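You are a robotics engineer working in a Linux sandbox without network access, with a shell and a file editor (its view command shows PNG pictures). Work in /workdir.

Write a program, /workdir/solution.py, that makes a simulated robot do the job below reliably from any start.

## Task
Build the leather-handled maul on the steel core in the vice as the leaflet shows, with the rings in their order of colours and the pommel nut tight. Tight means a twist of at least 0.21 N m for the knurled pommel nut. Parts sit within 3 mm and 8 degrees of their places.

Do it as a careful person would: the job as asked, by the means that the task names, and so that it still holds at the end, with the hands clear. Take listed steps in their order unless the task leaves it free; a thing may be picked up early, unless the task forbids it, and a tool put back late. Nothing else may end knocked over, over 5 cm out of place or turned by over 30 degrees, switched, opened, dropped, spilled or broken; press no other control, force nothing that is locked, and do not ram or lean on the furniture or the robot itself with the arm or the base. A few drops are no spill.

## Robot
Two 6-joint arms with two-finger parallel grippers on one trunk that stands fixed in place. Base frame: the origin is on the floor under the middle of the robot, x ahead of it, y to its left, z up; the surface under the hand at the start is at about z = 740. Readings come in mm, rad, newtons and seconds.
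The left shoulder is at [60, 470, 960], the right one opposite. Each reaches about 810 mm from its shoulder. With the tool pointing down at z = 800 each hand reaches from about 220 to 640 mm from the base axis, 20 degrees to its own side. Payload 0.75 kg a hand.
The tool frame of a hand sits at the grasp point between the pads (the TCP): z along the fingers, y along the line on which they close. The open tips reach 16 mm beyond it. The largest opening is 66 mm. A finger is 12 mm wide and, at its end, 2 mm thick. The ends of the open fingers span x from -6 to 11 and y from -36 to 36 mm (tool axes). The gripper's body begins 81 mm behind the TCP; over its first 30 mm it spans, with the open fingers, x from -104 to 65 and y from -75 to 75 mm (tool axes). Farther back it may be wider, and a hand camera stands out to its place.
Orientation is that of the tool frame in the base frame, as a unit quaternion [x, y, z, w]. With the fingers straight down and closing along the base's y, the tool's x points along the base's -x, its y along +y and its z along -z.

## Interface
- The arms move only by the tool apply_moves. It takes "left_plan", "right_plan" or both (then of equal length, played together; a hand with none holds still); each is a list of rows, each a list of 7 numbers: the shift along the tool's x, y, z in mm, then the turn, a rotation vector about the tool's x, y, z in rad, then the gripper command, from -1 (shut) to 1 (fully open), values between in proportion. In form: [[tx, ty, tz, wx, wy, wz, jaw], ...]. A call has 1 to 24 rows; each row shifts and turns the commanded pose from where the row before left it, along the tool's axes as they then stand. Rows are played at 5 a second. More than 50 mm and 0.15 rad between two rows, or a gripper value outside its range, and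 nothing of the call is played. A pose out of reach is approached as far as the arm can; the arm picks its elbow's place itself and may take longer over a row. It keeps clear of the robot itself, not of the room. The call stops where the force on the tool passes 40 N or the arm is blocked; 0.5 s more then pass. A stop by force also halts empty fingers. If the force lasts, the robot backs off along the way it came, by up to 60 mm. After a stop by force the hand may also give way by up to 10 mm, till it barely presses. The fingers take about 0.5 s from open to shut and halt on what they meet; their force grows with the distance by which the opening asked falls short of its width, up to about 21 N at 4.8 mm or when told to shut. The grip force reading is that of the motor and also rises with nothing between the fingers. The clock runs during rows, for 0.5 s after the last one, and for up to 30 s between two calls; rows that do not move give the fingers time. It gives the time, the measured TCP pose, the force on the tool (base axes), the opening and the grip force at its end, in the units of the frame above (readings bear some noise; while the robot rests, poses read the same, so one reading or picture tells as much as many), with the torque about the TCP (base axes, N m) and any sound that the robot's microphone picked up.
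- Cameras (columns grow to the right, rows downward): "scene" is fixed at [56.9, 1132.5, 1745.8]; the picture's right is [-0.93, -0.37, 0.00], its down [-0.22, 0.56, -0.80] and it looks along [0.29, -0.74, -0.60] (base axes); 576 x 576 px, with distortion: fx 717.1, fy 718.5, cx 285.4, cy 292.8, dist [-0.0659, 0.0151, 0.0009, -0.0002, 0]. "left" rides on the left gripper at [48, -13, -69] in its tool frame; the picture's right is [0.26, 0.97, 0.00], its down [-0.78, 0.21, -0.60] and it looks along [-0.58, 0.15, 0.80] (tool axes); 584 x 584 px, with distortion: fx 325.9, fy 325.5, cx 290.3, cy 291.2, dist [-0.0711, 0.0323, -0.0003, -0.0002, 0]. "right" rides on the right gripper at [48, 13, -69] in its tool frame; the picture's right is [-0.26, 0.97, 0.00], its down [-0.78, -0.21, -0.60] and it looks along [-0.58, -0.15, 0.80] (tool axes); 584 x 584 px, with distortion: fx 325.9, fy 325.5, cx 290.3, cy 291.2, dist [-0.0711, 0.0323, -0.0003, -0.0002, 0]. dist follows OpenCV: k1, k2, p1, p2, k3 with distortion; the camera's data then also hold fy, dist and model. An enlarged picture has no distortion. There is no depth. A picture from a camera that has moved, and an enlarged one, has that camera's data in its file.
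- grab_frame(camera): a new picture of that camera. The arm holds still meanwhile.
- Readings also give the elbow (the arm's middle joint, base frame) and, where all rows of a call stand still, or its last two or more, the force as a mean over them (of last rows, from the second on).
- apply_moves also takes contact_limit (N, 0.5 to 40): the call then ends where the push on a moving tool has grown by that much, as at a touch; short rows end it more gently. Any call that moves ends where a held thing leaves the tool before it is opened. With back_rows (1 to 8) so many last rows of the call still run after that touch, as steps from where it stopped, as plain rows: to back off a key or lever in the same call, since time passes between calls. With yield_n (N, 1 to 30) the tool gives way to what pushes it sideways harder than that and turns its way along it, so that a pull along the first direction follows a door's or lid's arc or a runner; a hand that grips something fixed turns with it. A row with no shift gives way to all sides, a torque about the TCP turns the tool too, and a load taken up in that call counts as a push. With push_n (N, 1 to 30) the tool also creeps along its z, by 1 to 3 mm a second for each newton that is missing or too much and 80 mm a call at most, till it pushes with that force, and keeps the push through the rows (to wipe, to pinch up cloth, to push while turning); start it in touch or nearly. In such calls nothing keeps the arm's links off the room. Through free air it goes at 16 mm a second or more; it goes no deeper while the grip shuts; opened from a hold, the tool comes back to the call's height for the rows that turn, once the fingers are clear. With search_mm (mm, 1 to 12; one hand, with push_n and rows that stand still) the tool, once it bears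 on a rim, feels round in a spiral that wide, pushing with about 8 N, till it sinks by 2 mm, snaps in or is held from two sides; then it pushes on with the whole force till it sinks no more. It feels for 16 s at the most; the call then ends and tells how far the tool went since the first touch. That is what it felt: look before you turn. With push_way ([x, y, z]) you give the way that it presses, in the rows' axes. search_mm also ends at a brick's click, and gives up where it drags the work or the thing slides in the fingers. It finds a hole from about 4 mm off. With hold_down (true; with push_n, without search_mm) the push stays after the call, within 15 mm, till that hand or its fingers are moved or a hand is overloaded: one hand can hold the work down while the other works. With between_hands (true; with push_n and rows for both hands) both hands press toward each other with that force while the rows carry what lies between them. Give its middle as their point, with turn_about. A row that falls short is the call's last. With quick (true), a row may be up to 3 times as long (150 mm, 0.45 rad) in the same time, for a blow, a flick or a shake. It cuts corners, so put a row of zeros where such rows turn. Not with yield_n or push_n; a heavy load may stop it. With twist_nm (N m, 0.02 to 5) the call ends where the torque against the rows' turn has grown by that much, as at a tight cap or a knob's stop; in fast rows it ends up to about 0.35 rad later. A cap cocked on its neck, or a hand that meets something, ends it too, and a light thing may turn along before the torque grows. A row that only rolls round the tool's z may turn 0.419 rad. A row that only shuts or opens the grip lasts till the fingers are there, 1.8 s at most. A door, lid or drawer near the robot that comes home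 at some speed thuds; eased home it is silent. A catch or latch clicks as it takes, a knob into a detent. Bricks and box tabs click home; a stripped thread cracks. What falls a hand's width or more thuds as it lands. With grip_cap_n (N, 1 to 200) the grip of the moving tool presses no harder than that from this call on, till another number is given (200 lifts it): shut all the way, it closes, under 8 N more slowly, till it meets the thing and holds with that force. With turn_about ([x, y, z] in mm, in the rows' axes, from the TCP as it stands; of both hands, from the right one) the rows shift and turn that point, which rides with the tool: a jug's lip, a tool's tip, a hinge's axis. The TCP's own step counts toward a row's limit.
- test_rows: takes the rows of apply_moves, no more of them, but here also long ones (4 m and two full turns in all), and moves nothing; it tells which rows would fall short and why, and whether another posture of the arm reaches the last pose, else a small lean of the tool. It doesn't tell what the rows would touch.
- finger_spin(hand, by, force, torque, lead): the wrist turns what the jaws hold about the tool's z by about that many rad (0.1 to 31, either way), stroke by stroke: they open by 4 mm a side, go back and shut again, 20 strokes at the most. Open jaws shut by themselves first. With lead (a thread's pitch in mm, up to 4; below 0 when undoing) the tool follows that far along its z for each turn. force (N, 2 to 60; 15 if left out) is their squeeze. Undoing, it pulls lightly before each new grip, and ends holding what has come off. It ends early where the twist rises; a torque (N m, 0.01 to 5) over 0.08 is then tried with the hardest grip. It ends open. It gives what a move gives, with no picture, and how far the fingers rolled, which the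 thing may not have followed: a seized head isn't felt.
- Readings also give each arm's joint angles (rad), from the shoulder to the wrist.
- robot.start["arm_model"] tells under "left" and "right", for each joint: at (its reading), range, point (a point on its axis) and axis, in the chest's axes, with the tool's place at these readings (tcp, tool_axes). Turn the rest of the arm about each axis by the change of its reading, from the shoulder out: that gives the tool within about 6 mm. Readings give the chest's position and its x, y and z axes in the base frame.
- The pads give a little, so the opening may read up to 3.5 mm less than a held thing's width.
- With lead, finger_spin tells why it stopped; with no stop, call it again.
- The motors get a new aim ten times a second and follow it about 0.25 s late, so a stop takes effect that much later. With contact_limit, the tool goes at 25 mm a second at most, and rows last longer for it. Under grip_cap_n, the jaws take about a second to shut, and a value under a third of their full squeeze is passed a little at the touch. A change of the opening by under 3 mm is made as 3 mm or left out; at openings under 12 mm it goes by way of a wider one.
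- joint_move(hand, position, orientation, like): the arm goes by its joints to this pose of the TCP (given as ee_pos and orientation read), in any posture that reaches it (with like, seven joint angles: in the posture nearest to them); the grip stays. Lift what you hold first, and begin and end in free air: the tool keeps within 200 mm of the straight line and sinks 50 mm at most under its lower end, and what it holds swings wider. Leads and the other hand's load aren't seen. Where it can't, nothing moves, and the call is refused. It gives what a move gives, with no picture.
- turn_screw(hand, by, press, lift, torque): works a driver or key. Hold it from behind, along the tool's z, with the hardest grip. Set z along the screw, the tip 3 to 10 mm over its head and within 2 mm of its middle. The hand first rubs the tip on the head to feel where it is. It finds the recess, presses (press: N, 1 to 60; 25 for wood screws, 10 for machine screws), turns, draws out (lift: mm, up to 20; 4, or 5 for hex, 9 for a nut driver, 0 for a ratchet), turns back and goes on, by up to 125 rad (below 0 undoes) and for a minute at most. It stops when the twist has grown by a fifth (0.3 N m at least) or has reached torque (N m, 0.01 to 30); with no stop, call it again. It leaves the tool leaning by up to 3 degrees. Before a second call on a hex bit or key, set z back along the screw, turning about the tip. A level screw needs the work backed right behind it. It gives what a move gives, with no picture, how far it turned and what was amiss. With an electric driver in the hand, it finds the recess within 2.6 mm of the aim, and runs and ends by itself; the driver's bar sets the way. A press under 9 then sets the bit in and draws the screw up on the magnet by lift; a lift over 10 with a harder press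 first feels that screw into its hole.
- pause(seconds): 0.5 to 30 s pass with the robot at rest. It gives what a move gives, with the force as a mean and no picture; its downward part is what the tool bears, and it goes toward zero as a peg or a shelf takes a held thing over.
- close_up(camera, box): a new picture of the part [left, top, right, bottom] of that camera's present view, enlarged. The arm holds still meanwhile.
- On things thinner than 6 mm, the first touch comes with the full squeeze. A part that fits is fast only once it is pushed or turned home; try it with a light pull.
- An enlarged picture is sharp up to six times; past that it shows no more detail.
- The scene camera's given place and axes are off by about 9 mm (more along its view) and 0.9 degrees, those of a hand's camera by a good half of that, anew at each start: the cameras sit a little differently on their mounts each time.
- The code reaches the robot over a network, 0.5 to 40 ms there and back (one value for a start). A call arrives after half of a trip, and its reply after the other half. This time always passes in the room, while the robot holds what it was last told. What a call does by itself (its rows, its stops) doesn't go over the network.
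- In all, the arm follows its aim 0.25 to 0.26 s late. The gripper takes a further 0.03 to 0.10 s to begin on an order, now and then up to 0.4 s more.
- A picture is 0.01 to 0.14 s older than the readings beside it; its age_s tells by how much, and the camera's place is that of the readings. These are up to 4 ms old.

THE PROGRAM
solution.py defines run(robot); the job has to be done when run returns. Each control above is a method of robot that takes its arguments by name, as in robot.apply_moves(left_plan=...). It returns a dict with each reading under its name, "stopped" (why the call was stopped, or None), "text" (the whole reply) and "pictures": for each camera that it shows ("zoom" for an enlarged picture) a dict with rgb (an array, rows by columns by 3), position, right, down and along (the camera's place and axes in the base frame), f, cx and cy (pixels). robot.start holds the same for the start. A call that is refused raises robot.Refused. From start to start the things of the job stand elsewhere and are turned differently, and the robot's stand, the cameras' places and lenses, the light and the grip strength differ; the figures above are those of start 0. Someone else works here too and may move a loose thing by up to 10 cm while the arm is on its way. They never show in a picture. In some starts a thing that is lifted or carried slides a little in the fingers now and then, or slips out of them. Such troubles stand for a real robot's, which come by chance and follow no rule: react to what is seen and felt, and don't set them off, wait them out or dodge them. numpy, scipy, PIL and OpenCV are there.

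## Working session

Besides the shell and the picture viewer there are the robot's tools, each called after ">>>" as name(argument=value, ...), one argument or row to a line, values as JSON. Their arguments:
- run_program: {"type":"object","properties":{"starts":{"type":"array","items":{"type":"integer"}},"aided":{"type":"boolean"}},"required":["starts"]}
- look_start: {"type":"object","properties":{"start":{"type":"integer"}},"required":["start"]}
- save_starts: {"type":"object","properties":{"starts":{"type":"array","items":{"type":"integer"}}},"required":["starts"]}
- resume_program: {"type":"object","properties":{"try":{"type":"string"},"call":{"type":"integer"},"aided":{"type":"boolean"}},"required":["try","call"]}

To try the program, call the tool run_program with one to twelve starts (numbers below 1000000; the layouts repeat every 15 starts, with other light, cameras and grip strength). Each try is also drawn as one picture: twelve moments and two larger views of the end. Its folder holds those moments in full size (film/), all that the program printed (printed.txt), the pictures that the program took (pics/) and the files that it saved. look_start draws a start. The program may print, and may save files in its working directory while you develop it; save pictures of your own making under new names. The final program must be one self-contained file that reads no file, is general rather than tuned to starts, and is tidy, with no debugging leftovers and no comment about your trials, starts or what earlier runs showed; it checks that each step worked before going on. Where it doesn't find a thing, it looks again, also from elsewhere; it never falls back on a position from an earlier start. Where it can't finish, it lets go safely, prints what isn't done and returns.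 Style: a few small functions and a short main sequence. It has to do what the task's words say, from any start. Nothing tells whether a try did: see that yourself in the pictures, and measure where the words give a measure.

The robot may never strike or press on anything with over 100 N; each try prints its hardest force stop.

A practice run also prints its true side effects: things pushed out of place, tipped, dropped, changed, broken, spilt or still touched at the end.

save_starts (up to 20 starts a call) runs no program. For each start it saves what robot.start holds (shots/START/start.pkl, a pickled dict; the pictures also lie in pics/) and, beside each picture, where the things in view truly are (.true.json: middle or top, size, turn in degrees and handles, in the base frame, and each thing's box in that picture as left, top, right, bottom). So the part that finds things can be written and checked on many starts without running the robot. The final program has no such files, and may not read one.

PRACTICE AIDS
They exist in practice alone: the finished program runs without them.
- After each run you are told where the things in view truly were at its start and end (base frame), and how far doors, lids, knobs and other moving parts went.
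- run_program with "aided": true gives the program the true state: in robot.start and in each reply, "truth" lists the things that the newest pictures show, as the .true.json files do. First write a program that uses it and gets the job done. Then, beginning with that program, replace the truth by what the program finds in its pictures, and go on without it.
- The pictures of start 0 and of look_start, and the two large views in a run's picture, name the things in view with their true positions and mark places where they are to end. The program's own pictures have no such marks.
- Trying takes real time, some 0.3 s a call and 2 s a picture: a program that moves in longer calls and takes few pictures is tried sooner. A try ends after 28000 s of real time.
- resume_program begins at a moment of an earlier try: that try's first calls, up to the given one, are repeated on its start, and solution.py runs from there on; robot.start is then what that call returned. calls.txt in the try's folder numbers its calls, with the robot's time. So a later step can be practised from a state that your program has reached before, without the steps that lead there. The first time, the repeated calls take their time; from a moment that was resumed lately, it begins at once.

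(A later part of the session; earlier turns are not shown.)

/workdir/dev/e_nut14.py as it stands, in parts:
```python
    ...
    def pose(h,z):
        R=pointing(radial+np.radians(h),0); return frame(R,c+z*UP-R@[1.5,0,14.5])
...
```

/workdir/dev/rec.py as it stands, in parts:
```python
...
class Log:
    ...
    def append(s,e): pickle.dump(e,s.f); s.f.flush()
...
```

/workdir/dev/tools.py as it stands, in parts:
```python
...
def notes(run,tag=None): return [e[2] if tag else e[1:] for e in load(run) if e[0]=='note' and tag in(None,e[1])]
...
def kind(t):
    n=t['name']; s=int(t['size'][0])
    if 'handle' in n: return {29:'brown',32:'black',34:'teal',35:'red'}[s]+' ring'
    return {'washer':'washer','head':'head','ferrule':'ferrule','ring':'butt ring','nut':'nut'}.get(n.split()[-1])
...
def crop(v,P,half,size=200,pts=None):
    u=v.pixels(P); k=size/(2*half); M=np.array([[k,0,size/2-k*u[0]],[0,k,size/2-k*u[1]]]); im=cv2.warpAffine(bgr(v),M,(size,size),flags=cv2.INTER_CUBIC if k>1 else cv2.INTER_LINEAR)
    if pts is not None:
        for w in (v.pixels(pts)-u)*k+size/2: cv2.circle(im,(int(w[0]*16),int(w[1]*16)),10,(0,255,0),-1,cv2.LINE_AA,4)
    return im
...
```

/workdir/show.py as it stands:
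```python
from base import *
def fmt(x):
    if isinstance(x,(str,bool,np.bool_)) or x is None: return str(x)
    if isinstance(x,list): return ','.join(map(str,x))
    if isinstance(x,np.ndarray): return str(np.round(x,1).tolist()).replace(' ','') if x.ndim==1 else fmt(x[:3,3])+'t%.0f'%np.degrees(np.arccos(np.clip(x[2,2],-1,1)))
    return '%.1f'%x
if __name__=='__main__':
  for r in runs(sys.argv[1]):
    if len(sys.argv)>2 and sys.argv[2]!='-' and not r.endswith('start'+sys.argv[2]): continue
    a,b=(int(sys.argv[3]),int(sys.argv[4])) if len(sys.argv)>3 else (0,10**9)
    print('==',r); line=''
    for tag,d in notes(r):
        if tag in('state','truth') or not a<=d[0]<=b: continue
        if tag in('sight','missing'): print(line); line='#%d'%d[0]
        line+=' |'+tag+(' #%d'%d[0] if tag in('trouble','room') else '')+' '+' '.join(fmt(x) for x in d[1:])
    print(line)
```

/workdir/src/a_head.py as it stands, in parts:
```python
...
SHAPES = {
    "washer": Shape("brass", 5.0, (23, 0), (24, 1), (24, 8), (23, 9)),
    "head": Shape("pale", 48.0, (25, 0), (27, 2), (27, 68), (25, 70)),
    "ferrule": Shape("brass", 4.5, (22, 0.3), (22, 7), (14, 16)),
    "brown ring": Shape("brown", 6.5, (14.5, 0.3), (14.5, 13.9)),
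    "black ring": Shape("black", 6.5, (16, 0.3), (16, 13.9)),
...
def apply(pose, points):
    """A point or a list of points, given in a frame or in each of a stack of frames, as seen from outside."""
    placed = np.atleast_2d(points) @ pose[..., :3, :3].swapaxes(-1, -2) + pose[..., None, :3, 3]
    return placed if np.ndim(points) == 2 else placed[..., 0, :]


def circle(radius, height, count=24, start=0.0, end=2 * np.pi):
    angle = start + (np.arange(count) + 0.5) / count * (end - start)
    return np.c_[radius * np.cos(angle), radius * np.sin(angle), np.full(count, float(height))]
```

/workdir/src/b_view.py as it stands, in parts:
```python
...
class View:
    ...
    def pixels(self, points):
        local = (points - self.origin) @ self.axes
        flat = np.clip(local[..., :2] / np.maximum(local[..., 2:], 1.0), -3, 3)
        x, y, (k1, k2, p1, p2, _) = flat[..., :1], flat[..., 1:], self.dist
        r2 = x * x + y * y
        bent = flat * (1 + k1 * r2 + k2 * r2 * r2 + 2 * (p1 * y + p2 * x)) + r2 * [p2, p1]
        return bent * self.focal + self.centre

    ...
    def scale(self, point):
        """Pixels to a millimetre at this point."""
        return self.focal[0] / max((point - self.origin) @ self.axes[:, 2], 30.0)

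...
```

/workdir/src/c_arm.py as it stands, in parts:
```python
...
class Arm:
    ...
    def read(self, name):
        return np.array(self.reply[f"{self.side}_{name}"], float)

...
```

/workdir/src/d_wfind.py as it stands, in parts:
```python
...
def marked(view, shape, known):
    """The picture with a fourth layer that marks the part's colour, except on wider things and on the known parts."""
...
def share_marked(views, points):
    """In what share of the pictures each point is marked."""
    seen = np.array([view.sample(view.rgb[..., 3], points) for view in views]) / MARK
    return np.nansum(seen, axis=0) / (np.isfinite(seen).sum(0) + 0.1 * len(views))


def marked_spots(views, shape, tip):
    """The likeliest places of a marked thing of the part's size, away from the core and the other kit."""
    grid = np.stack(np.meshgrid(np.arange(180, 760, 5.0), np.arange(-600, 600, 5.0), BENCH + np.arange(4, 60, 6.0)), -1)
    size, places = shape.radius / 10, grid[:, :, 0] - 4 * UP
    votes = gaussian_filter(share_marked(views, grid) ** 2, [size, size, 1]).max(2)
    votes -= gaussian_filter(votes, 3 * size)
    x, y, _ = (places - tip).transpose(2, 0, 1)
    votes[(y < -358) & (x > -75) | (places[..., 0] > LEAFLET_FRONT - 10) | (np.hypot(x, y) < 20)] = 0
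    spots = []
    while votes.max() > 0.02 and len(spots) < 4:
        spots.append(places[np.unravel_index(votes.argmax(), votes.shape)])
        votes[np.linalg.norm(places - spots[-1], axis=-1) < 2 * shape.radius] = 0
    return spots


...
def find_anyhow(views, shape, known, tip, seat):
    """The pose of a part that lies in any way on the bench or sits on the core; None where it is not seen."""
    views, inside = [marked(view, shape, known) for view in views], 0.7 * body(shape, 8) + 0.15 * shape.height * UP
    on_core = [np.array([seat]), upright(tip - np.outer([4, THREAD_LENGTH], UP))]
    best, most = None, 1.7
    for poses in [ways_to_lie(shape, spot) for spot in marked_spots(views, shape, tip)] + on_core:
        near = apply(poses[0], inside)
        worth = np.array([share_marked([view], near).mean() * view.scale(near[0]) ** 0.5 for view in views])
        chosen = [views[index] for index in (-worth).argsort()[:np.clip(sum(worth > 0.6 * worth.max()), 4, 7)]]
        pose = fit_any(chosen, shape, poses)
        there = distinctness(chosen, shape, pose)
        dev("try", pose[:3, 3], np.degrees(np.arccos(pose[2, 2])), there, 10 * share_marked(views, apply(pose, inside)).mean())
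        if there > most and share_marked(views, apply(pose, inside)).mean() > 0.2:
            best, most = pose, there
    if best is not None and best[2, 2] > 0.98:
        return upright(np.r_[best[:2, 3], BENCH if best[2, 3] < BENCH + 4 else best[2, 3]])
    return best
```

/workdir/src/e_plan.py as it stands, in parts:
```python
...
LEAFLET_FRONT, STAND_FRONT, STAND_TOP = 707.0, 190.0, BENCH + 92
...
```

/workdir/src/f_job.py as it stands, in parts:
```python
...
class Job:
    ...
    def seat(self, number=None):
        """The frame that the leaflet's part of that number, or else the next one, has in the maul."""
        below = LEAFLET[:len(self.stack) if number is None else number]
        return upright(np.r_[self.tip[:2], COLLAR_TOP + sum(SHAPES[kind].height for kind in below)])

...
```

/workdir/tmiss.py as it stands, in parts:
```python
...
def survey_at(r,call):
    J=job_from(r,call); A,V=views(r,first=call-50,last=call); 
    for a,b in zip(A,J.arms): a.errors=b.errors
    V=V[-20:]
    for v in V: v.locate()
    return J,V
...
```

```bash
cd /workdir && cat src/f_job.py
```

```text
# ---------------------------------------------------------------- the job

TILTS = np.radians([20, 30, 40, 46, 50])  # of the fingers to a part that is to go on the core
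ANY_TILTS = np.radians(np.arange(-175, 180, 10))
LEANS = np.radians(sorted(range(-180, 181, 12), key=abs))  # of a part that is set down
TURNING, TURNING_GAP = grasp_at(11.5, np.radians(28)), 48
TWIST = 0.26  # N m, with a margin over the 0.21 asked for


class Job:
    """The parts that are loose, held and on the core, and the steps that take them from one to the other."""

    def __init__(self, robot):
        self.arms = [Arm(robot, side) for side in ("left", "right")]
        self.loose, self.stack, self.marks, self.views, self.held, self.tip = [], [], [], [], None, None
        self.examined = []

    def seat(self, number=None):
        """The frame that the leaflet's part of that number, or else the next one, has in the maul."""
        below = LEAFLET[:len(self.stack) if number is None else number]
        return upright(np.r_[self.tip[:2], COLLAR_TOP + sum(SHAPES[kind].height for kind in below)])

    def points(self, without=None):
        return obstacles(self.tip, [part for part in self.loose + self.stack if part is not without])

    def on_core(self, pose):
        return np.linalg.norm(pose[:2, 3] - self.tip[:2]) < 7 and pose[2, 3] < self.tip[2] + 1

    # ------------------------------------------------------------ looking

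    def get_bearings(self):
        for arm in self.arms[::-1]:
            arm.move([PARK])
        self.views = survey(self.arms, SURVEY)
        self.marks = calibrate(self.arms, self.views)[0]
        self.loose, self.tip = list(self.marks), find_core(self.views)

    def find_missing(self, shift):
        """Looks all over for the parts that are not accounted for, from postures shifted by that much."""
        missing = Counter(LEAFLET) - Counter(part.kind for part in self.loose + self.stack)
        if not missing:
            return
        for arm in self.arms:
            self.park(arm)
        views = survey(self.arms, SURVEY + shift)
        dev("missing", list(missing.elements()))
        for kind in missing.elements():
            alike = [part for part in self.stack if part.shape.colour == SHAPES[kind].colour]
            pose = find_anyhow(views, SHAPES[kind], self.loose + alike, self.tip, self.seat())
            dev("found", kind, pose)
            if pose is not None:
                self.loose.append(Part(kind, pose))

    def see(self, arm, shape, pose, reach):
        """Looks closely for a part in about that pose. Gives the picture, the pose, and whether the part is there."""
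        view = arm.close_look(apply(pose, shape.height / 2 * UP), np.hypot(shape.radius, shape.height / 2) + 21)
        pose = fit_outline([view], shape, pose, reach)
        return view, pose, distinctness([view], shape, pose)

    def sight(self, arm, part):
        """Places a loose part from close by. One that has not moved since the survey refines the calibration."""
        view, pose, there = self.see(arm, part.shape, part.pose, [7, 7, 0, 0, 0] if part.stands() else [3, 3, 3, 2, 2])
        dev("sight", part.kind, pose[:2, 3] - part.foot[:2], there, 1.0)
        if there < 1.6:
            self.loose.remove(part)
            raise Trouble(f"the {part.kind} is not where it was")
        if part.sightings and np.linalg.norm(pose[:3, 3] - part.foot) < 4:
            part.sightings.append(Sighting(view, "close", 1.0, view.flat(view.pixels(apply(pose, part.shape.height * UP)))[0]))
            adjust(self.arms, self.marks, 0.6)
            for seen in self.views + [view]:
                seen.locate()
            self.tip = best_near(core_score(self.views, tip_outline, 0.3), self.tip, [1.5, 1.5, 1.5], 3)[0]
            return fit_outline([view], part.shape, part.pose, [3, 3, 0, 0, 0])
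        return pose

    def check_grasp(self):
        """Sees how the held part sits in the fingers now. True where it has kept its place in them."""
        part = self.held
        expect(part.arm.holds(part.shape), f"the {part.kind} has left the fingers")
        before = part.in_hand()
        _, pose, there = self.see(part.arm, part.shape, before, [6, 1.5, 6, 0, 9])
        change = np.linalg.inv(before) @ pose
        dev("grasp", change[:3, 3], np.degrees(change[0, 2]), there)
        part.grasp = part.grasp @ (change if abs(change[0, 2]) > 0.04 else upright(change[:3, 3]))
        return np.linalg.norm(change[:3, 3]) < 4 and abs(change[0, 2]) < 0.07

    def confirm(self, arm, kind):
        """Counts the part as built in once it is seen on its seat."""
        _, pose, there = self.see(arm, SHAPES[kind], self.seat(), [1.5, 1.5, 6, 0, 0])
        dev("seat", pose[:3, 3] - self.seat()[:3, 3], there)
        expect(there > 1.6 and abs(pose[2, 3] - self.seat()[2, 3]) < 3, f"the {kind} is not on its seat")
        self.stack.append(Part(kind, self.seat()))

    # ------------------------------------------------------------ planning

    def way_onto_core(self, arm, part, grasp):
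        if part.kind == "nut":
            first, angle = sweep(arm, self.tip, grasp)
            goal = holding(upright(self.tip), first, grasp)
            hover = moved(goal, 25 * UP)
            if angle < 1 or arm.joints_for(hover) is None:
                return None
            return Approach(2 - angle + abs(grasp[0, 2] - TURNING[0, 2]), arm, grasp, goal, hover)
        pose = moved(self.seat(), 12 * UP)
        return approach(arm, pose, grasp, self.tip[2] + 25 - pose[2, 3], 0, part.shape.opening,
                        obstacles(self.tip, [other for other in self.loose if other is not part]))

    def direct_pick(self, part):
        """The best way to pick a part such that it can go straight on the core, if there is one."""
        ways = picks(self.arms, part, TILTS, self.points(part)) if part.stands() else []
        onward = [self.way_onto_core(way.arm, part, way.grasp) for way in ways]
        return cheapest(way._replace(cost=way.cost + then.cost) for way, then in zip(ways, onward) if then)

    def any_pick(self, part):
        """The best way to pick a part at all, with the fingers as nearly along its axis as may be."""
        return cheapest(way._replace(cost=way.cost + 6 * max(0, np.arccos(-way.grasp[2, 2]) - 0.75))
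                        for way in picks(self.arms, part, ANY_TILTS, self.points(part)))

    def hemmed_in(self, part):
        """True where the parts that go on the core before this one would keep the hands from it."""
        number = len(LEAFLET) - 1 - LEAFLET[::-1].index(part.kind)
        if number == len(self.stack):
            return False
        built = [Part(kind, self.seat(before)) for before, kind in enumerate(LEAFLET[:number])]
        left = [other for other in self.loose if other is not part and other.kind in LEAFLET[number:]]
        then, now = (cheapest(picks(self.arms, part, TILTS, obstacles(self.tip, others))) for others in (built + left, left))
        return now and (not then or then.cost > max(6, now.cost + 3))

    def free_spots(self, part):
        """Clear places on the bench from where the part could go straight on the core."""
        spots = np.array([[x, y, BENCH] for x in range(290, 620, 20) for y in range(-350, 351, 20)], float)
        room = np.linalg.norm(spots[:, None, :2] - self.points()[:, :2], axis=2).min(1) - part.shape.radius
        handy = np.linalg.norm(spots[:, :2] - [340, self.tip[1] / 2], axis=1) - 4 * np.minimum(room, 70)
        chosen = []
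        for spot in spots[handy.argsort()][room[handy.argsort()] > 25]:
            if all(np.linalg.norm(spot - other) > 55 for other in chosen):
                chosen.append(spot)
        ways = [self.direct_pick(Part(part.kind, upright(spot))) for spot in chosen[:14]]
        return [spot for spot, way in zip(chosen, ways) if way and way.cost < 4]

    def way_onto_bench(self, part):
        """The way to set a held part down upright, or else as nearly so as the arm can."""
        spots, points = self.free_spots(part) + [np.r_[part.foot[:2], BENCH]], self.points()
        for lean in LEANS:
            rest = moved(resting(part.shape, turn([0, lean, 0])), 12 * UP * (1 < abs(lean) < 1.3))
            ways = [approach(part.arm, upright(spot), part.grasp @ np.linalg.inv(rest), 45, 0, part.shape.opening, points)
                    for spot in spots]
            if any(ways):
                return cheapest(ways[:-1]) or ways[-1]
        raise Trouble(f"the {part.kind} cannot be set down as it is held")

    # ------------------------------------------------------------ moving

    def travel(self, arm, posture):
        load = self.held if self.held and self.held.arm is arm else None
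        way, room = route(arm, arm.joints(), posture, float(arm.read("finger_gap")), self.points(), load)
        if room < 8:
            dev("room", room, len(way))
        expect(arm.move(way), f"the {arm.side} hand {arm.reply['stopped']}")

    def park(self, arm):
        if abs(arm.joints() - PARK).max() > 0.1:
            self.travel(arm, PARK)

    def reach(self, way, opening):
        """Parks the other arm and brings the open hand to where that approach begins."""
        self.park(self.arms[1 - self.arms.index(way.arm)])
        way.arm.grip(opening)
        self.travel(way.arm, way.arm.joints_for(way.hover))

    def pick(self, part, way):
        arm, seen_from_part = way.arm, np.linalg.inv(part.pose) @ way.goal
        self.reach(way, part.shape.opening)
        goal = self.sight(arm, part) @ seen_from_part
        self.loose.remove(part)
        self.held, part.arm, part.grasp = part, arm, way.grasp
        for pose, tolerance in ((moved(goal, 6 * UP), 2.0), (goal, 1.4)):
            expect(arm.glide(pose), f"the hand met something on its way to the {part.kind}")
            arm.settle(pose, tolerance)
        arm.grip(0)
        part.grasp = np.linalg.inv(arm.tool()) @ goal @ way.grasp
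        part.grasp[1, 3] = 0
        dev("pick", arm.side[0], np.degrees(np.arctan2(-way.grasp[0, 2], -way.grasp[2, 2])), part.grasp[:3, 3] - way.grasp[:3, 3], arm.read("finger_gap") - 2 * part.shape.radius)
        expect(arm.holds(part.shape), f"the fingers did not close on the {part.kind}")
        for pose in (moved(goal, 20 * UP), way.hover):
            expect(arm.glide(pose) and arm.holds(part.shape), f"the {part.kind} did not come up")

    def withdraw(self, arm, opening):
        """Opens the fingers and draws them back."""
        self.held = None
        arm.grip(opening)
        back = moved(arm.tool(), 10 * UP - 45 * arm.tool()[:3, 2])
        if straight(arm, [arm.tool(), back], 15):
            arm.glide(back)

    def set_down(self):
        part, arm = self.held, self.held.arm
        if self.on_core(part.in_hand()):
            self.lift_off()
        way = self.way_onto_bench(part)
        gap = max(0.5, apply(way.goal @ part.grasp, body(part.shape))[:, 2].min() - BENCH)
        self.travel(arm, arm.joints_for(way.hover))
        self.check_grasp()
        goal = moved(way.hover, (BENCH + gap - apply(way.hover @ part.grasp, body(part.shape))[:, 2].min()) * UP)
        arm.glide(moved(goal, 6 * UP))
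        arm.settle(goal, 1.5)
        pose = part.in_hand()
        dev("put", np.degrees(np.arccos(pose[2, 2])), pose[:3, 3], gap)
        if pose[2, 2] > 0.97 and arm.holds(part.shape):
            self.loose.append(Part(part.kind, upright(np.r_[pose[:2, 3], BENCH])))
        self.withdraw(arm, part.shape.opening)

    def free_hand(self):
        """Sets down what a hand still holds after a trouble."""
        if self.held and self.held.arm.holds(self.held.shape):
            self.set_down()
        elif self.held:
            self.withdraw(self.held.arm, self.held.shape.opening)

    def move_aside(self, parts):
        """Moves the first of these parts that a hand can get at to a handier place, and stands it up."""
        for part in parts:
            way = self.any_pick(part)
            if way:
                self.pick(part, way)
                return self.set_down()
        raise Trouble(f"no hand can get at the {parts[0].kind}")

    # ------------------------------------------------------------ assembling

    def depth(self):
        return self.tip[2] - self.held.in_hand()[2, 3]

    def lift_off(self):
        arm = self.held.arm
        arm.glide(moved(arm.tool(), (self.depth() + 15) * UP), 10)

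    def set_on_tip(self):
        """Brings the held part over the core and feels it onto the tip."""
        part, arm = self.held, self.held.arm
        for _ in range(3):
            way = self.way_onto_core(arm, part, part.grasp)
            expect(way, f"the {part.kind} cannot go on the core as it is held")
            self.travel(arm, arm.joints_for(way.hover))
            if self.check_grasp():
                break
        above = holding(upright(self.tip + 4 * UP), heading(way.hover), part.grasp)
        expect(arm.glide(above), f"the {part.kind} did not get to the tip")
        arm.settle(above, 1.5)
        dev("at", part.in_hand()[:3, 3] - self.tip)
        arm.feel_down(4)
        dev("in", part.in_hand()[:3, 3] - self.tip)

    def threaded(self):
        """Feels the held part on past the shoulder under the thread. True where it is seen to be on the core."""
        for _ in range(4):
            if 2.5 < self.depth() < THREAD_LENGTH + 3 and self.held.arm.holds(self.held.shape):
                self.held.arm.feel_down(2.5)
                dev("more", self.depth())
        self.check_grasp()
        pose = self.held.in_hand()
        return self.depth() > THREAD_LENGTH + 2 and pose[2, 2] > 0.99 and self.on_core(pose)

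    def slide_on(self):
        part, arm = self.held, self.held.arm
        for _ in range(3):
            self.set_on_tip()
            if self.threaded():
                arm.glide(moved(arm.tool(), (self.seat()[2, 3] + 1.5 - part.in_hand()[2, 3]) * UP), 12)
                if part.in_hand()[2, 3] > self.seat()[2, 3] + 4 and arm.holds(part.shape):
                    dev("short", part.in_hand()[2, 3] - self.seat()[2, 3])
                    arm.feel_down(1.5)
                dev("end", part.in_hand()[2, 3] - self.seat()[2, 3], "")
                self.withdraw(arm, part.shape.opening)
                return self.confirm(arm, part.kind)
            self.lift_off()
        raise Trouble(f"the {part.kind} does not go on the core")

    def start_nut(self):
        """Sets the nut on the tip and turns it till a light pull no longer takes it off."""
        part, arm = self.held, self.held.arm
        for _ in range(3):
            self.set_on_tip()
            arm.twist(self.tip, max(1.0, sweep(arm, self.tip, part.grasp)[1]), twist_nm=TWIST)
            tool = arm.tool()
            arm.glide(moved(tool, 8 * UP))
            rise = arm.tool()[2, 3] - tool[2, 3]
            dev("pull", rise, arm.read("ft_force"))
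            if rise < 3 and arm.holds(part.shape):
                arm.glide(moved(arm.tool(), -8 * UP))
                self.loose.append(Part("nut", upright(self.tip - 3.5 * UP)))
                return self.withdraw(arm, TURNING_GAP)
            self.lift_off()
        raise Trouble("the nut does not take the thread")

    def stroke(self, arm, foot, most):
        """Grips the nut anew and turns it by that angle at most. Gives the turn made and whether the twist was reached."""
        first, angle = sweep(arm, foot, TURNING)
        back = wrap(first - heading(arm.tool()))
        arm.move([arm.joints_for(holding(upright(foot + 4 * np.sin(np.pi * share) * UP), first - share * back, TURNING))
                  for share in np.linspace(1, 0, 9)[1:]])
        arm.settle(holding(upright(foot), first, TURNING), 1.5)
        arm.grip(0)
        before, gripped = heading(arm.tool()), arm.holds(SHAPES["nut"])
        firm = gripped and not arm.twist(foot, min(most, angle), twist_nm=TWIST) and "torque" in arm.reply["stopped"]
        turned = wrap(before - heading(arm.tool()))
        arm.grip(TURNING_GAP)
        expect(gripped, "the fingers did not close on the nut")
        return turned, firm

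    def screw_down(self, nut):
        """Runs the nut down the thread till three strokes in a row end at the full twist."""
        arm = max(self.arms, key=lambda arm: sweep(arm, self.seat()[:3, 3], TURNING)[1] + sweep(arm, nut.foot, TURNING)[1])
        goal = holding(nut.pose, sweep(arm, nut.foot, TURNING)[0], TURNING)
        self.reach(Approach(0, arm, TURNING, goal, moved(goal, 10 * UP - 45 * goal[:3, 2])), TURNING_GAP)
        self.loose.remove(nut)
        _, pose, there = self.see(arm, nut.shape, nut.pose, [1.5, 1.5, 4, 0, 0])
        dev("nut", pose[:3, 3] - self.tip, there)
        expect(there > 1.6, "the nut is not on the core")
        arm.glide(goal)
        foot, firm_strokes = nut.foot.copy(), 0
        try:
            for _ in range(50):
                turned, firm = self.stroke(arm, foot, 0.6 if firm_strokes else 2.0)
                foot[2] = max(foot[2] - turned * PITCH / (2 * np.pi), self.seat()[2, 3])
                firm_strokes = firm_strokes + 1 if firm else 0
                dev("turn", turned, firm, foot[2])
                if firm_strokes == 3:
                    break
        finally:
            self.withdraw(arm, TURNING_GAP)
        expect(firm_strokes == 3, "the nut is not tight")
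        self.confirm(arm, "nut")

    def advance(self):
        """Does what comes next for the leaflet's next part."""
        for part in [part for part in self.loose if part not in self.examined]:
            self.examined.append(part)
            if self.hemmed_in(part):
                return self.move_aside([part])
        kind = LEAFLET[len(self.stack)]
        parts = [part for part in self.loose if part.kind == kind]
        expect(parts, f"no {kind} is in sight")
        lodged = [part for part in parts if self.on_core(part.pose)]
        if lodged and kind == "nut":
            return self.screw_down(lodged[0])
        if lodged and lodged[0].foot[2] < self.seat()[2, 3] + 3:
            self.loose.remove(lodged[0])
            return self.stack.append(Part(kind, self.seat()))
        choices = [(way, part) for part in lodged or parts if (way := self.direct_pick(part))]
        if not choices:
            return self.move_aside(sorted(self.loose, key=lambda part: np.linalg.norm(part.foot - parts[0].foot))[:4])
        way, part = min(choices, key=lambda choice: choice[0].cost)
        self.pick(part, way)
        return self.start_nut() if kind == "nut" else self.slide_on()

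    def build(self):
        """Mounts part after part. After a trouble it frees the hand, looks for what is missing and tries again."""
        tries = 0
        while len(self.stack) < len(LEAFLET) and tries < 12:
            built = len(self.stack)
            try:
                self.free_hand()
                self.find_missing(0.04 * np.sin(tries * np.arange(1, 7)) * (tries > 2))
                self.advance()
            except Trouble as trouble:
                print(f"Trouble: {trouble}.")
                dev("trouble")
            tries = 0 if len(self.stack) > built else tries + 1

    def stand_clear(self):
        self.free_hand()
        for arm in self.arms:
            self.park(arm)


def run(robot):
    job = Job(robot)
    for step in (job.get_bearings, job.build, job.stand_clear):
        try:
            step()
        except (Trouble, robot.Refused) as trouble:
            print(f"Stopped: {trouble}.")
    undone = LEAFLET[len(job.stack):]
    print(f"Not done: {', '.join(undone)}." if undone else "The maul is built and its nut is tight.")
```

```bash
cd /workdir && cat tany.py tany2.py tmiss.py tvote.py base.py brief.py; cat dev/rec.py; cat dev/e_mess.py; ls runs | tail -20; df -h . | tail -1
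```

```text
from todd import *
import base, functools
_c=functools.lru_cache(20)(View.colours); View.colours=lambda v:{k:m.copy() for k,m in _c(v).items()}
for r in [runs(38)[int(i)] for i in sys.argv[1]]:
    J,V,T=data(r); P=[]
    for t in T:
        s=SHAPES[kind(t)]; p=Part(kind(t),upright(t['at']-s.height/2*UP)); p.t=t
        if t['tilt']==90: a=np.radians(t['yaw']+90); p.pose=frame(turn(np.pi/2*np.array([-np.sin(a),np.cos(a),0])),t['at'])@upright(-s.height/2*UP)
        P.append(p)
    for p in P:
        if p.t['tilt']!=90 and p.kind not in('nut','butt ring'): continue
        t0=time.time(); S=[]; find_anyhow.__globals__['dev']=lambda tag,*d:S.append('%.1f/%.0f'%d[2:])
        pose=find_anyhow(V,p.shape,[q for q in P if q is not p],J.tip,J.seat())
        print(r,p.kind,p.t['tilt'],None if pose is None else 'err %.1f tilt %.0f'%(np.linalg.norm(apply(pose,p.shape.height/2*UP)-p.t['at']),np.degrees(np.arccos(pose[2,2]))),*S,'%.0fs'%(time.time()-t0),flush=True)
from tmiss import *
import functools
from show import fmt
_c=functools.lru_cache(20)(View.colours); View.colours=lambda v:{k:m.copy() for k,m in _c(v).items()}
for r,most in [x.split(':') for x in sys.argv[1:]]:
    N=notes(r); M=[d for t,d in N if t=='missing'][:int(most)]
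    for d in M:
        J,V=survey_at(r,d[0])
        for k in d[1]:
            S=[]; find_anyhow.__globals__['dev']=lambda tag,*d:S.append('%.1f/%.0f'%d[2:]); t0=time.time()
            pose=find_anyhow(V,SHAPES[k],J.loose+[p for p in J.stack if p.shape.colour==SHAPES[k].colour],J.tip,J.seat())
            print(r,d[0],k,fmt(pose),*S,'%.0fs'%(time.time()-t0),flush=True)
            if pose is not None: J.loose.append(Part(k,pose))
from base import *
def survey_at(r,call):
    J=job_from(r,call); A,V=views(r,first=call-50,last=call); 
    for a,b in zip(A,J.arms): a.errors=b.errors
    V=V[-20:]
    for v in V: v.locate()
    return J,V
if __name__=='__main__':
    ims=[]
    for r,call,k,P in(('041_start3',225,'black ring',[279.8,-170.4,756]),('041_start7',221,'butt ring',[327,-332,758])):
        call=[d[0] for d in notes(r,'missing') if abs(d[0]-call)<6][0]; J,V=survey_at(r,call); P=np.array(P,float)
        W=[marked(v,SHAPES[k],J.loose) for v in V]; vs=[(v,w) for v,w in zip(V,W) if (abs(v.pixels(P)-292)<290).all()]; print(len(vs),share_marked(W,P[None]))
        for v,w in vs[:12]: ims.append(crop(v,P,50*v.scale(P),95))
        ims+=[np.zeros((95,95,3),np.uint8)]*(-len(ims)%12)
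        for v,w in vs[:12]: u=copy(w); u.rgb=np.dstack([w.rgb[...,3]]*3)*2; ims.append(crop(u,P,50*v.scale(P),95))
        ims+=[np.zeros((95,95,3),np.uint8)]*(-len(ims)%12)
    cv2.imwrite('v/m.png',np.vstack([np.hstack(ims[i:i+12]) for i in range(0,len(ims),12)]))
from tmiss import *
r='041_start7'; J,V=survey_at(r,144); shape=SHAPES['butt ring']; W=[marked(v,shape,J.loose) for v in V]
grid=np.stack(np.meshgrid(np.arange(180,760,5.0),np.arange(-600,600,5.0),BENCH+np.arange(4,60,6.0)),-1); size=1.8
v0=gaussian_filter(share_marked(W,grid)**2,[size,size,1]).max(2); v1=v0-gaussian_filter(v0,3*size)
im=np.vstack([np.clip(v0.T*500,0,255),np.clip(v1.T*1500,0,255)]).astype(np.uint8); im=cv2.cvtColor(cv2.resize(im,None,fx=2.5,fy=2.5),cv2.COLOR_GRAY2BGR)
print(marked_spots(W,shape,J.tip), v1[(600-332)//5,(327-180)//5])
t=[cv2.resize(np.where(w.rgb[...,3:]>0,np.uint8([255,0,255]),bgr(v)),(290,290)) for v,w in list(zip(V,W))[10:14]]
cv2.imwrite('v/m.png',np.hstack([im,np.vstack([np.hstack(t[:2]),np.hstack(t[2:])])]))
import sys,pickle,glob,os,time
for _f in sorted(glob.glob('/workdir/src/*.py')): exec(compile(open(_f).read(),_f,'exec'))
np.set_printoptions(suppress=True,precision=2,linewidth=170)
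exec(open('/workdir/dev/tools.py').read())
from show import *
for r in runs(sys.argv[1]):
    LL=load(r); N=[e[1:] for e in LL if e[0]=='note']; L=[e for e in LL if e[0]!='note']; T0={tuple(t['centre'][:2]) for t in L[0][2].get('truth',[])} | {tuple(t['centre'][:2]) for t in things(int(r.split('start')[1].split('_')[0])%15)}
    print('==',r,'lifts',sum(t=='pick' for t,_ in N)); k=None; turns=[]; last=None; tp=0
    for tag,d in N:
        if tag=='sight':
            k=d[1]
            if np.hypot(*d[2])>3.5 or d[3]<2: print('  #%d'%d[0],'sight',k,np.round(d[2],1),'%.1f'%d[3])
        if tag=='pick': tp=L[d[0]][2]['clock']
        if tag=='grasp' and (np.linalg.norm(d[1])>4 or abs(d[2])>6): print('  #%d'%d[0],'grasp',k,np.round(d[1],1),'%.0fdeg %.1f'%d[2:4])
        if tag=='in' and np.hypot(*d[1][:2])>5: print('  #%d'%d[0],'in',k,np.round(d[1],1))
        if tag=='end' and (abs(d[1])>5 or d[2]): print('  #%d'%d[0],'end',k,round(d[1],1),d[2])
        if tag=='seat' and (abs(d[1][2])>2 or d[2]<1.9): print('  #%d'%d[0],'seat',k,np.round(d[1],1),round(d[2],1))
        if tag in('found','put') or tag=='nut' and d[2]<2.2: print('  #%d'%d[0],tag,*map(fmt,d[1:]))
        if tag=='room': print('  #%d'%d[0],'room',k,round(d[1],1))
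        if tag=='pull': print('  #%d'%d[0],'pull',round(d[1],1),end=' ')
        if tag=='turn': turns.append(d[1:])
        if tag=='trouble':
            rep=L[d[0]][2]; s='left' if 'left_plan' in L[d[0]][1] else 'right'
            print('  #%d'%d[0],'TROUBLE',k,'%.1fs after grip'%(rep['clock']-tp) if 'clock' in rep else '',np.round(rep.get(s+'_ee_pos',0)),str(rep.get('stopped'))[:70])
        if tag=='truth' and d[1] and L[d[0]-2][2].get('clock',0)!=last and (last:=L[d[0]-2][2].get('clock',0)): print('     moved:',[(kind(t),[round(c) for c in t['centre']],t.get('tilt')) for t in d[1] if kind(t) and tuple(t['centre'][:2]) not in T0 and not(abs(t['centre'][0]-465)<3 and t['centre'][2]>770 and t.get('tilt',0)<3)])
    if turns: print('  turns',len(turns),'total %.1f'%(sum(t[0] for t in turns)/2/np.pi),[('%.2f'%t[0])+'*'*int(t[1]) for t in turns[-6:]])

# ---- development only: record every call
import pickle
class Log:
    def __init__(s): s.f=open('rec.pkl','wb')
    def append(s,e): pickle.dump(e,s.f); s.f.flush()
class Rec:
    def __init__(s,robot):
        s._r=robot; s.Refused=robot.Refused; s.start=robot.start; s.log=Log(); s.log.append(('start',{},s._pack(robot.start))); s.n=0; s.truth=robot.start.get('truth')
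    def _pack(s,r):
        r=dict(r)
        r['pictures']={k:{**p,'rgb':cv2.imencode('.png',np.ascontiguousarray(p['rgb']))[1]} for k,p in (r.get('pictures') or {}).items()}
        return r
    def __getattr__(s,name):
        def f(**k):
            r=getattr(s._r,name)(**k); s.n+=1; s.log.append((name,k,s._pack(r))); s.truth=r.get('truth',s.truth); return r
        return f
    def note(s,tag,data): s.log.append(('note',tag,data))
    def save(s): s.log.f.flush()
_run=run
def run(robot):
    global REC
    REC=Rec(robot)
    try: _run(REC)
    finally: REC.save()
def f(x): return np.round(np.array(x,float),1).tolist()
import sys
def dev(tag,*data):
    job=sys._getframe(1).f_locals.get('self')
    if 'REC' not in globals(): return
    REC.note(tag,(REC.n,)+data)
    if tag in('trouble','missing'):
        REC.pause(seconds=3); REC.grab_frame(camera='scene'); REC.note('truth',(REC.n,REC.truth))
    if isinstance(job,Job) and tag in('sight','trouble','seat','missing'):
        st=([a.errors.copy() for a in job.arms],[(p.kind,p.pose) for p in job.loose],job.tip,[(p.kind,p.pose) for p in job.stack]); REC.note('state',(REC.n,st)); pickle.dump(st,open('cal.pkl','wb'))
def run(robot):
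    global LEANS
    job=Job(robot); job.get_bearings(); self=job; normal=LEANS
    y=int(round(job.tip[1]/50)); n=[p for p in job.loose if p.kind=='nut'][0].foot
    plan=MESS[int(np.argmin([np.hypot(*(n[:2]-c)) for c in NUTS]))]
    for kind,lean in plan:
        part=[p for p in job.loose if p.kind==kind][0]
        try:
            way=cheapest(picks(job.arms,part,np.radians([50]),job.points(part)))
            job.pick(part,way); LEANS=np.radians([s*l for l in range(lean,70,-6) for s in(1,-1)]); job.set_down()
        except Trouble as t:
            print('mess',kind,t); LEANS=normal; job.free_hand()
    LEANS=normal
    job.build(); job.stand_clear(); print(len(job.stack))
NUTS=[(384,-3),(550,14),(581,-177),(504,-172)]
MESS=[[('washer',90),('nut',120),('brown ring',90)],[('head',90),('ferrule',114),('black ring',90)],[('ferrule',84),('butt ring',90),('nut',90)],[('ferrule',114),('red ring',90),('nut',120)]]
037_start7
037_start9
038_start2
038_start3
038_start7
038_start9
039_start0
039_start1
039_start14
039_start5
040_start10
040_start11
040_start12
040_start14
040_start4
040_start7
041_start2
041_start3
041_start7
041_start9
/dev/vda        252G  6.5G   75G   9% /
```

```bash
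cd /workdir && python - <<'E'
p='src/d_wfind.py'; s=open(p).read()
s=s.replace("""    votes[(y < -358) & (x > -75) | (places[..., 0] > LEAFLET_FRONT - 10) | (np.hypot(x, y) < 20)] = 0
    spots = []
    while votes.max() > 0.02 and len(spots) < 4:
""","""    votes[(y < -358) & (x > -75) | (places[..., 0] > LEAFLET_FRONT - 40) | (np.hypot(x, y) < 20)] = 0
    votes[(abs(x) < 45) & (abs(y) < 80)] /= 2  # the vice has bright and dark bits of its own
    spots = []
    while votes.max() > 0.015 and len(spots) < 5:
""")
s=s.replace("""        if there > most and share_marked(views, apply(pose, inside)).mean() > 0.2:""","""        if there > most and share_marked(views, apply(pose, inside)).mean() > 0.2 and pose[0, 3] < LEAFLET_FRONT - 35:""")
open(p,'w').write(s)
E
(python tany2.py 041_start7:6 039_start5:1 > /tmp/a.txt 2>&1 &) ; python tany2.py 041_start3:4 041_start2:3 041_start9:3 > /tmp/b.txt 2>&1; sleep 20; cat /tmp/a.txt /tmp/b.txt | cut -c1-170
```

```text
041_start7 144 ferrule [482.6,130.6,755.7]t180 2.6/8 1.6/3 1.2/0 1.2/0 10s
041_start7 144 butt ring None 1.6/4 1.3/5 1.5/4 1.3/4 1.2/5 1.3/7 1.2/3 20s
041_start7 144 nut [381.7,-338.7,755.0]t90 2.1/5 1.3/0 1.2/0 6s
041_start7 221 butt ring None 1.3/3 1.5/3 1.2/3 1.6/4 1.3/2 1.2/0 1.2/3 19s
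041_start7 290 butt ring None 1.3/3 1.3/5 1.6/2 1.6/3 1.6/4 1.3/4 1.2/3 17s
041_start7 356 ferrule [469.7,185.0,740.0]t0 2.1/8 1.5/0 1.1/0 7s
041_start7 356 butt ring None 1.5/1 1.2/3 1.4/3 1.2/3 1.8/1 1.2/0 1.2/4 20s
041_start7 428 butt ring [491.9,-82.3,754.5]t57 1.2/3 1.5/1 1.4/3 1.2/3 1.7/4 1.3/0 1.2/3 20s
041_start7 487 brown ring [629.7,-180.7,740.0]t0 2.2/7 1.3/0 1.4/0 5s
041_start7 487 butt ring None 1.7/4 1.2/3 1.4/2 1.6/4 1.2/3 1.1/1 1.2/3 19s
041_start3 150 head [382.5,289.2,767.4]t89 2.8/6 1.3/6 1.3/5 1.3/6 1.2/2 1.1/2 1.1/3 27s
041_start3 150 ferrule [312.7,-285.8,755.9]t180 2.1/4 1.2/0 1.2/0 5s
041_start3 150 black ring [290.1,-161.0,755.0]t88 2.1/5 1.2/4 1.3/3 1.4/3 1.4/3 1.2/2 1.2/1 12s
041_start3 225 black ring [181.1,179.4,779.3]t89 2.0/5 1.1/4 1.4/3 1.4/3 2.3/3 1.5/0 1.2/1 13s
041_start3 291 black ring [280.3,-171.2,756.1]t97 2.0/5 1.2/4 1.3/4 1.4/3 1.5/3 1.3/0 1.2/1 12s
041_start3 362 black ring [280.2,-171.1,756.2]t96 2.0/5 1.4/3 1.3/3 1.5/3 1.2/3 1.4/0 1.3/1 12s
041_start2 151 washer [377.5,183.8,764.3]t90 2.4/7 1.4/3 1.2/0 1.1/0 10s
041_start2 151 brown ring [281.1,152.5,754.2]t90 2.5/8 1.4/1 1.3/0 1.3/0 6s
041_start2 151 nut [279.4,-219.4,755.6]t93 2.1/5 1.3/0 1.5/0 8s
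041_start9 140 ferrule [217.4,21.6,740.0]t0 2.2/8 1.4/7 1.2/0 1.2/0 11s
041_start9 140 red ring [344.5,-218.2,740.0]t0 2.6/7 1.0/0 1.2/0 5s
041_start9 140 nut [384.7,-197.3,763.1]t180 2.3/7 1.3/0 1.2/0 9s
041_start9 327 red ring [389.1,-64.0,740.0]t0 2.6/9 1.4/0 1.3/0 5s
041_start9 513 nut [313.3,-145.7,755.1]t88 2.2/7 1.3/0 1.3/0 9s
```

```bash
cd /workdir && cat > t1.py <<'E'
from tmiss import *
from show import fmt
r='041_start7'; J,V=survey_at(r,144); shape=SHAPES['butt ring']
find_anyhow.__globals__['dev']=lambda tag,*d:print(np.round(d[0]),round(d[1]),'%.2f %.1f'%d[2:])
print(find_anyhow(V,shape,J.loose,J.tip,J.seat()))
P=np.array([327,-332,758.]); W=[marked(v,shape,J.loose) for v in V]; ims=[]
vs=[(v,w) for v,w in zip(V,W) if (abs(v.pixels(P)-292)<290).all()]
for v,w in vs[:8]: ims.append(crop(v,P,45*v.scale(P),140))
ims+=[np.zeros((140,140,3),np.uint8)]*(-len(ims)%8)
for v,w in vs[:8]: u=copy(w); u.rgb=np.dstack([w.rgb[...,3]]*3)*2; ims.append(crop(u,P,45*v.scale(P),140))
ims+=[np.zeros((140,140,3),np.uint8)]*(-len(ims)%8)
cv2.imwrite('v/m.png',np.vstack([np.hstack(ims[i:i+8]) for i in range(0,len(ims),8)]))
print([ (t['centre'],t.get('tilt'),t.get('yaw')) for t in notes(r,'truth')[0][1] if kind(t)=='butt ring'])
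E
python t1.py
```

```text
[ 322. -334.  755.] 61 1.62 3.8
[ 480. -186.  748.] 31 1.28 4.8
[492. -84. 754.] 54 1.49 4.3
[678.   5. 770.] 88 1.28 4.2
[ 490. -130.  758.] 90 1.21 4.9
[ 474. -131.  773.] 0 1.26 6.8
[ 471. -132.  974.] 0 1.21 2.6
None
[([327.0, -327.0, 758.0], 90, 120.0)]
```

View /workdir/v/m.png

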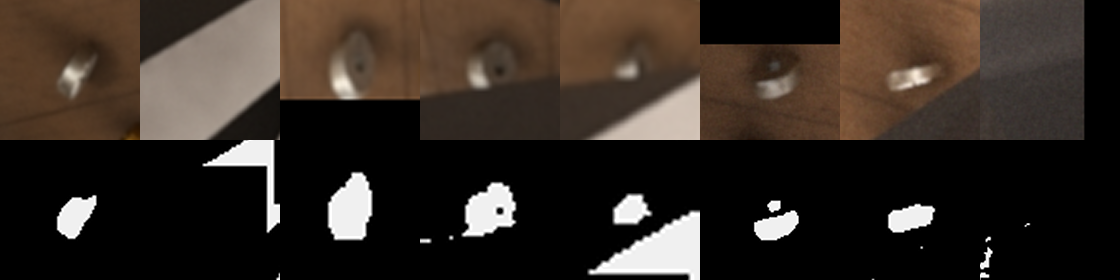

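```bash
cd /workdir && python - <<'E'
p='src/d_wfind.py'; s=open(p).read()
s=s.replace("np.arange(180, 760, 5.0), np.arange(-600, 600, 5.0)","np.arange(STAND_FRONT - 10, LEAFLET_FRONT, 5.0), np.arange(-600, 600, 5.0)")
s=s.replace("""        near = apply(poses[0], inside)
        worth = np.array([share_marked([view], near).mean() * view.scale(near[0]) ** 0.5 for view in views])
""","""        near, around = apply(poses[0], inside), apply(poses[0], circle(shape.radius + 20, shape.hold))
        worth = np.array([(share_marked([view], near).mean() - share_marked([view], around).mean()) * view.scale(near[0]) ** 0.5
                          for view in views])
""")
s=s.replace("and pose[0, 3] < LEAFLET_FRONT - 35:","and STAND_FRONT + 10 < pose[0, 3] < LEAFLET_FRONT - 35:")
open(p,'w').write(s)
E
(python tany2.py 041_start7:6 039_start5:1 > /tmp/a.txt 2>&1 &) ; python tany2.py 041_start3:4 041_start2:3 041_start9:3 > /tmp/b.txt 2>&1; sleep 20; cat /tmp/a.txt /tmp/b.txt | cut -c1-170
```

```text
041_start7 144 ferrule [482.6,130.6,755.7]t180 2.6/8 1.6/3 1.2/0 1.2/0 10s
041_start7 144 butt ring [324.2,-330.2,758.3]t94 1.8/4 1.4/5 1.5/4 1.4/5 1.5/5 1.2/7 1.2/3 21s
041_start7 144 nut [381.7,-338.7,755.0]t90 2.1/5 1.3/0 1.2/0 7s
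041_start7 221 butt ring [324.4,-330.3,758.1]t92 1.3/3 1.9/4 1.5/5 1.6/4 1.3/2 1.2/0 1.2/3 21s
041_start7 290 butt ring [324.2,-330.5,758.6]t90 1.3/4 1.4/5 1.6/2 1.9/3 1.6/4 1.3/4 1.2/3 19s
041_start7 356 ferrule [469.7,185.0,740.0]t0 2.1/8 1.5/0 1.2/0 6s
041_start7 356 butt ring None 1.5/1 1.3/4 1.5/3 1.3/3 1.8/1 1.2/0 1.2/4 18s
041_start7 428 butt ring [491.9,-82.3,754.5]t57 1.4/4 1.5/1 1.7/3 1.4/4 1.7/4 1.3/0 1.2/3 19s
041_start7 487 brown ring [629.7,-180.7,740.0]t0 2.2/7 1.3/0 1.4/0 6s
041_start7 487 butt ring None 1.7/4 1.3/3 1.4/2 1.4/3 1.4/4 1.1/1 1.2/2 22s
041_start3 150 head [382.5,289.2,767.4]t89 2.9/6 1.2/4 1.4/5 1.3/5 1.4/3 1.1/2 1.1/3 21s
041_start3 150 ferrule [312.7,-285.8,755.9]t180 2.1/4 1.2/0 1.4/0 5s
041_start3 150 black ring [290.2,-160.9,755.0]t89 2.2/4 1.2/4 0.0/3 1.4/3 1.2/3 1.3/2 1.2/1 14s
041_start3 225 black ring [279.9,-171.6,756.1]t97 2.0/5 1.5/4 0.0/3 1.4/3 2.3/3 1.3/0 1.2/1 12s
041_start3 291 black ring [280.3,-171.2,756.1]t97 2.0/5 1.2/4 1.3/4 0.0/3 1.5/3 1.3/0 1.2/1 12s
041_start3 362 black ring [280.2,-171.1,756.2]t96 2.0/5 1.4/4 1.3/4 1.5/3 1.3/3 1.3/0 1.1/1 13s
041_start2 151 washer [377.7,184.2,764.5]t91 2.3/7 1.4/3 1.2/0 1.1/0 10s
041_start2 151 brown ring [281.1,152.5,754.2]t90 2.5/8 1.4/1 1.3/0 1.3/0 7s
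041_start2 151 nut [279.4,-219.4,755.6]t93 2.1/5 1.3/0 1.5/0 9s
041_start9 140 ferrule [217.4,21.6,740.0]t0 2.2/8 1.4/7 1.2/0 1.2/0 12s
041_start9 140 red ring [344.5,-218.2,740.0]t0 2.6/7 1.0/0 1.2/0 6s
041_start9 140 nut [384.7,-197.3,763.1]t180 2.3/7 1.3/0 1.2/0 10s
041_start9 327 red ring [389.1,-64.0,740.0]t0 2.6/9 1.4/0 1.3/0 6s
041_start9 513 nut [313.3,-145.7,755.1]t88 2.2/7 1.3/0 1.3/0 11s
```

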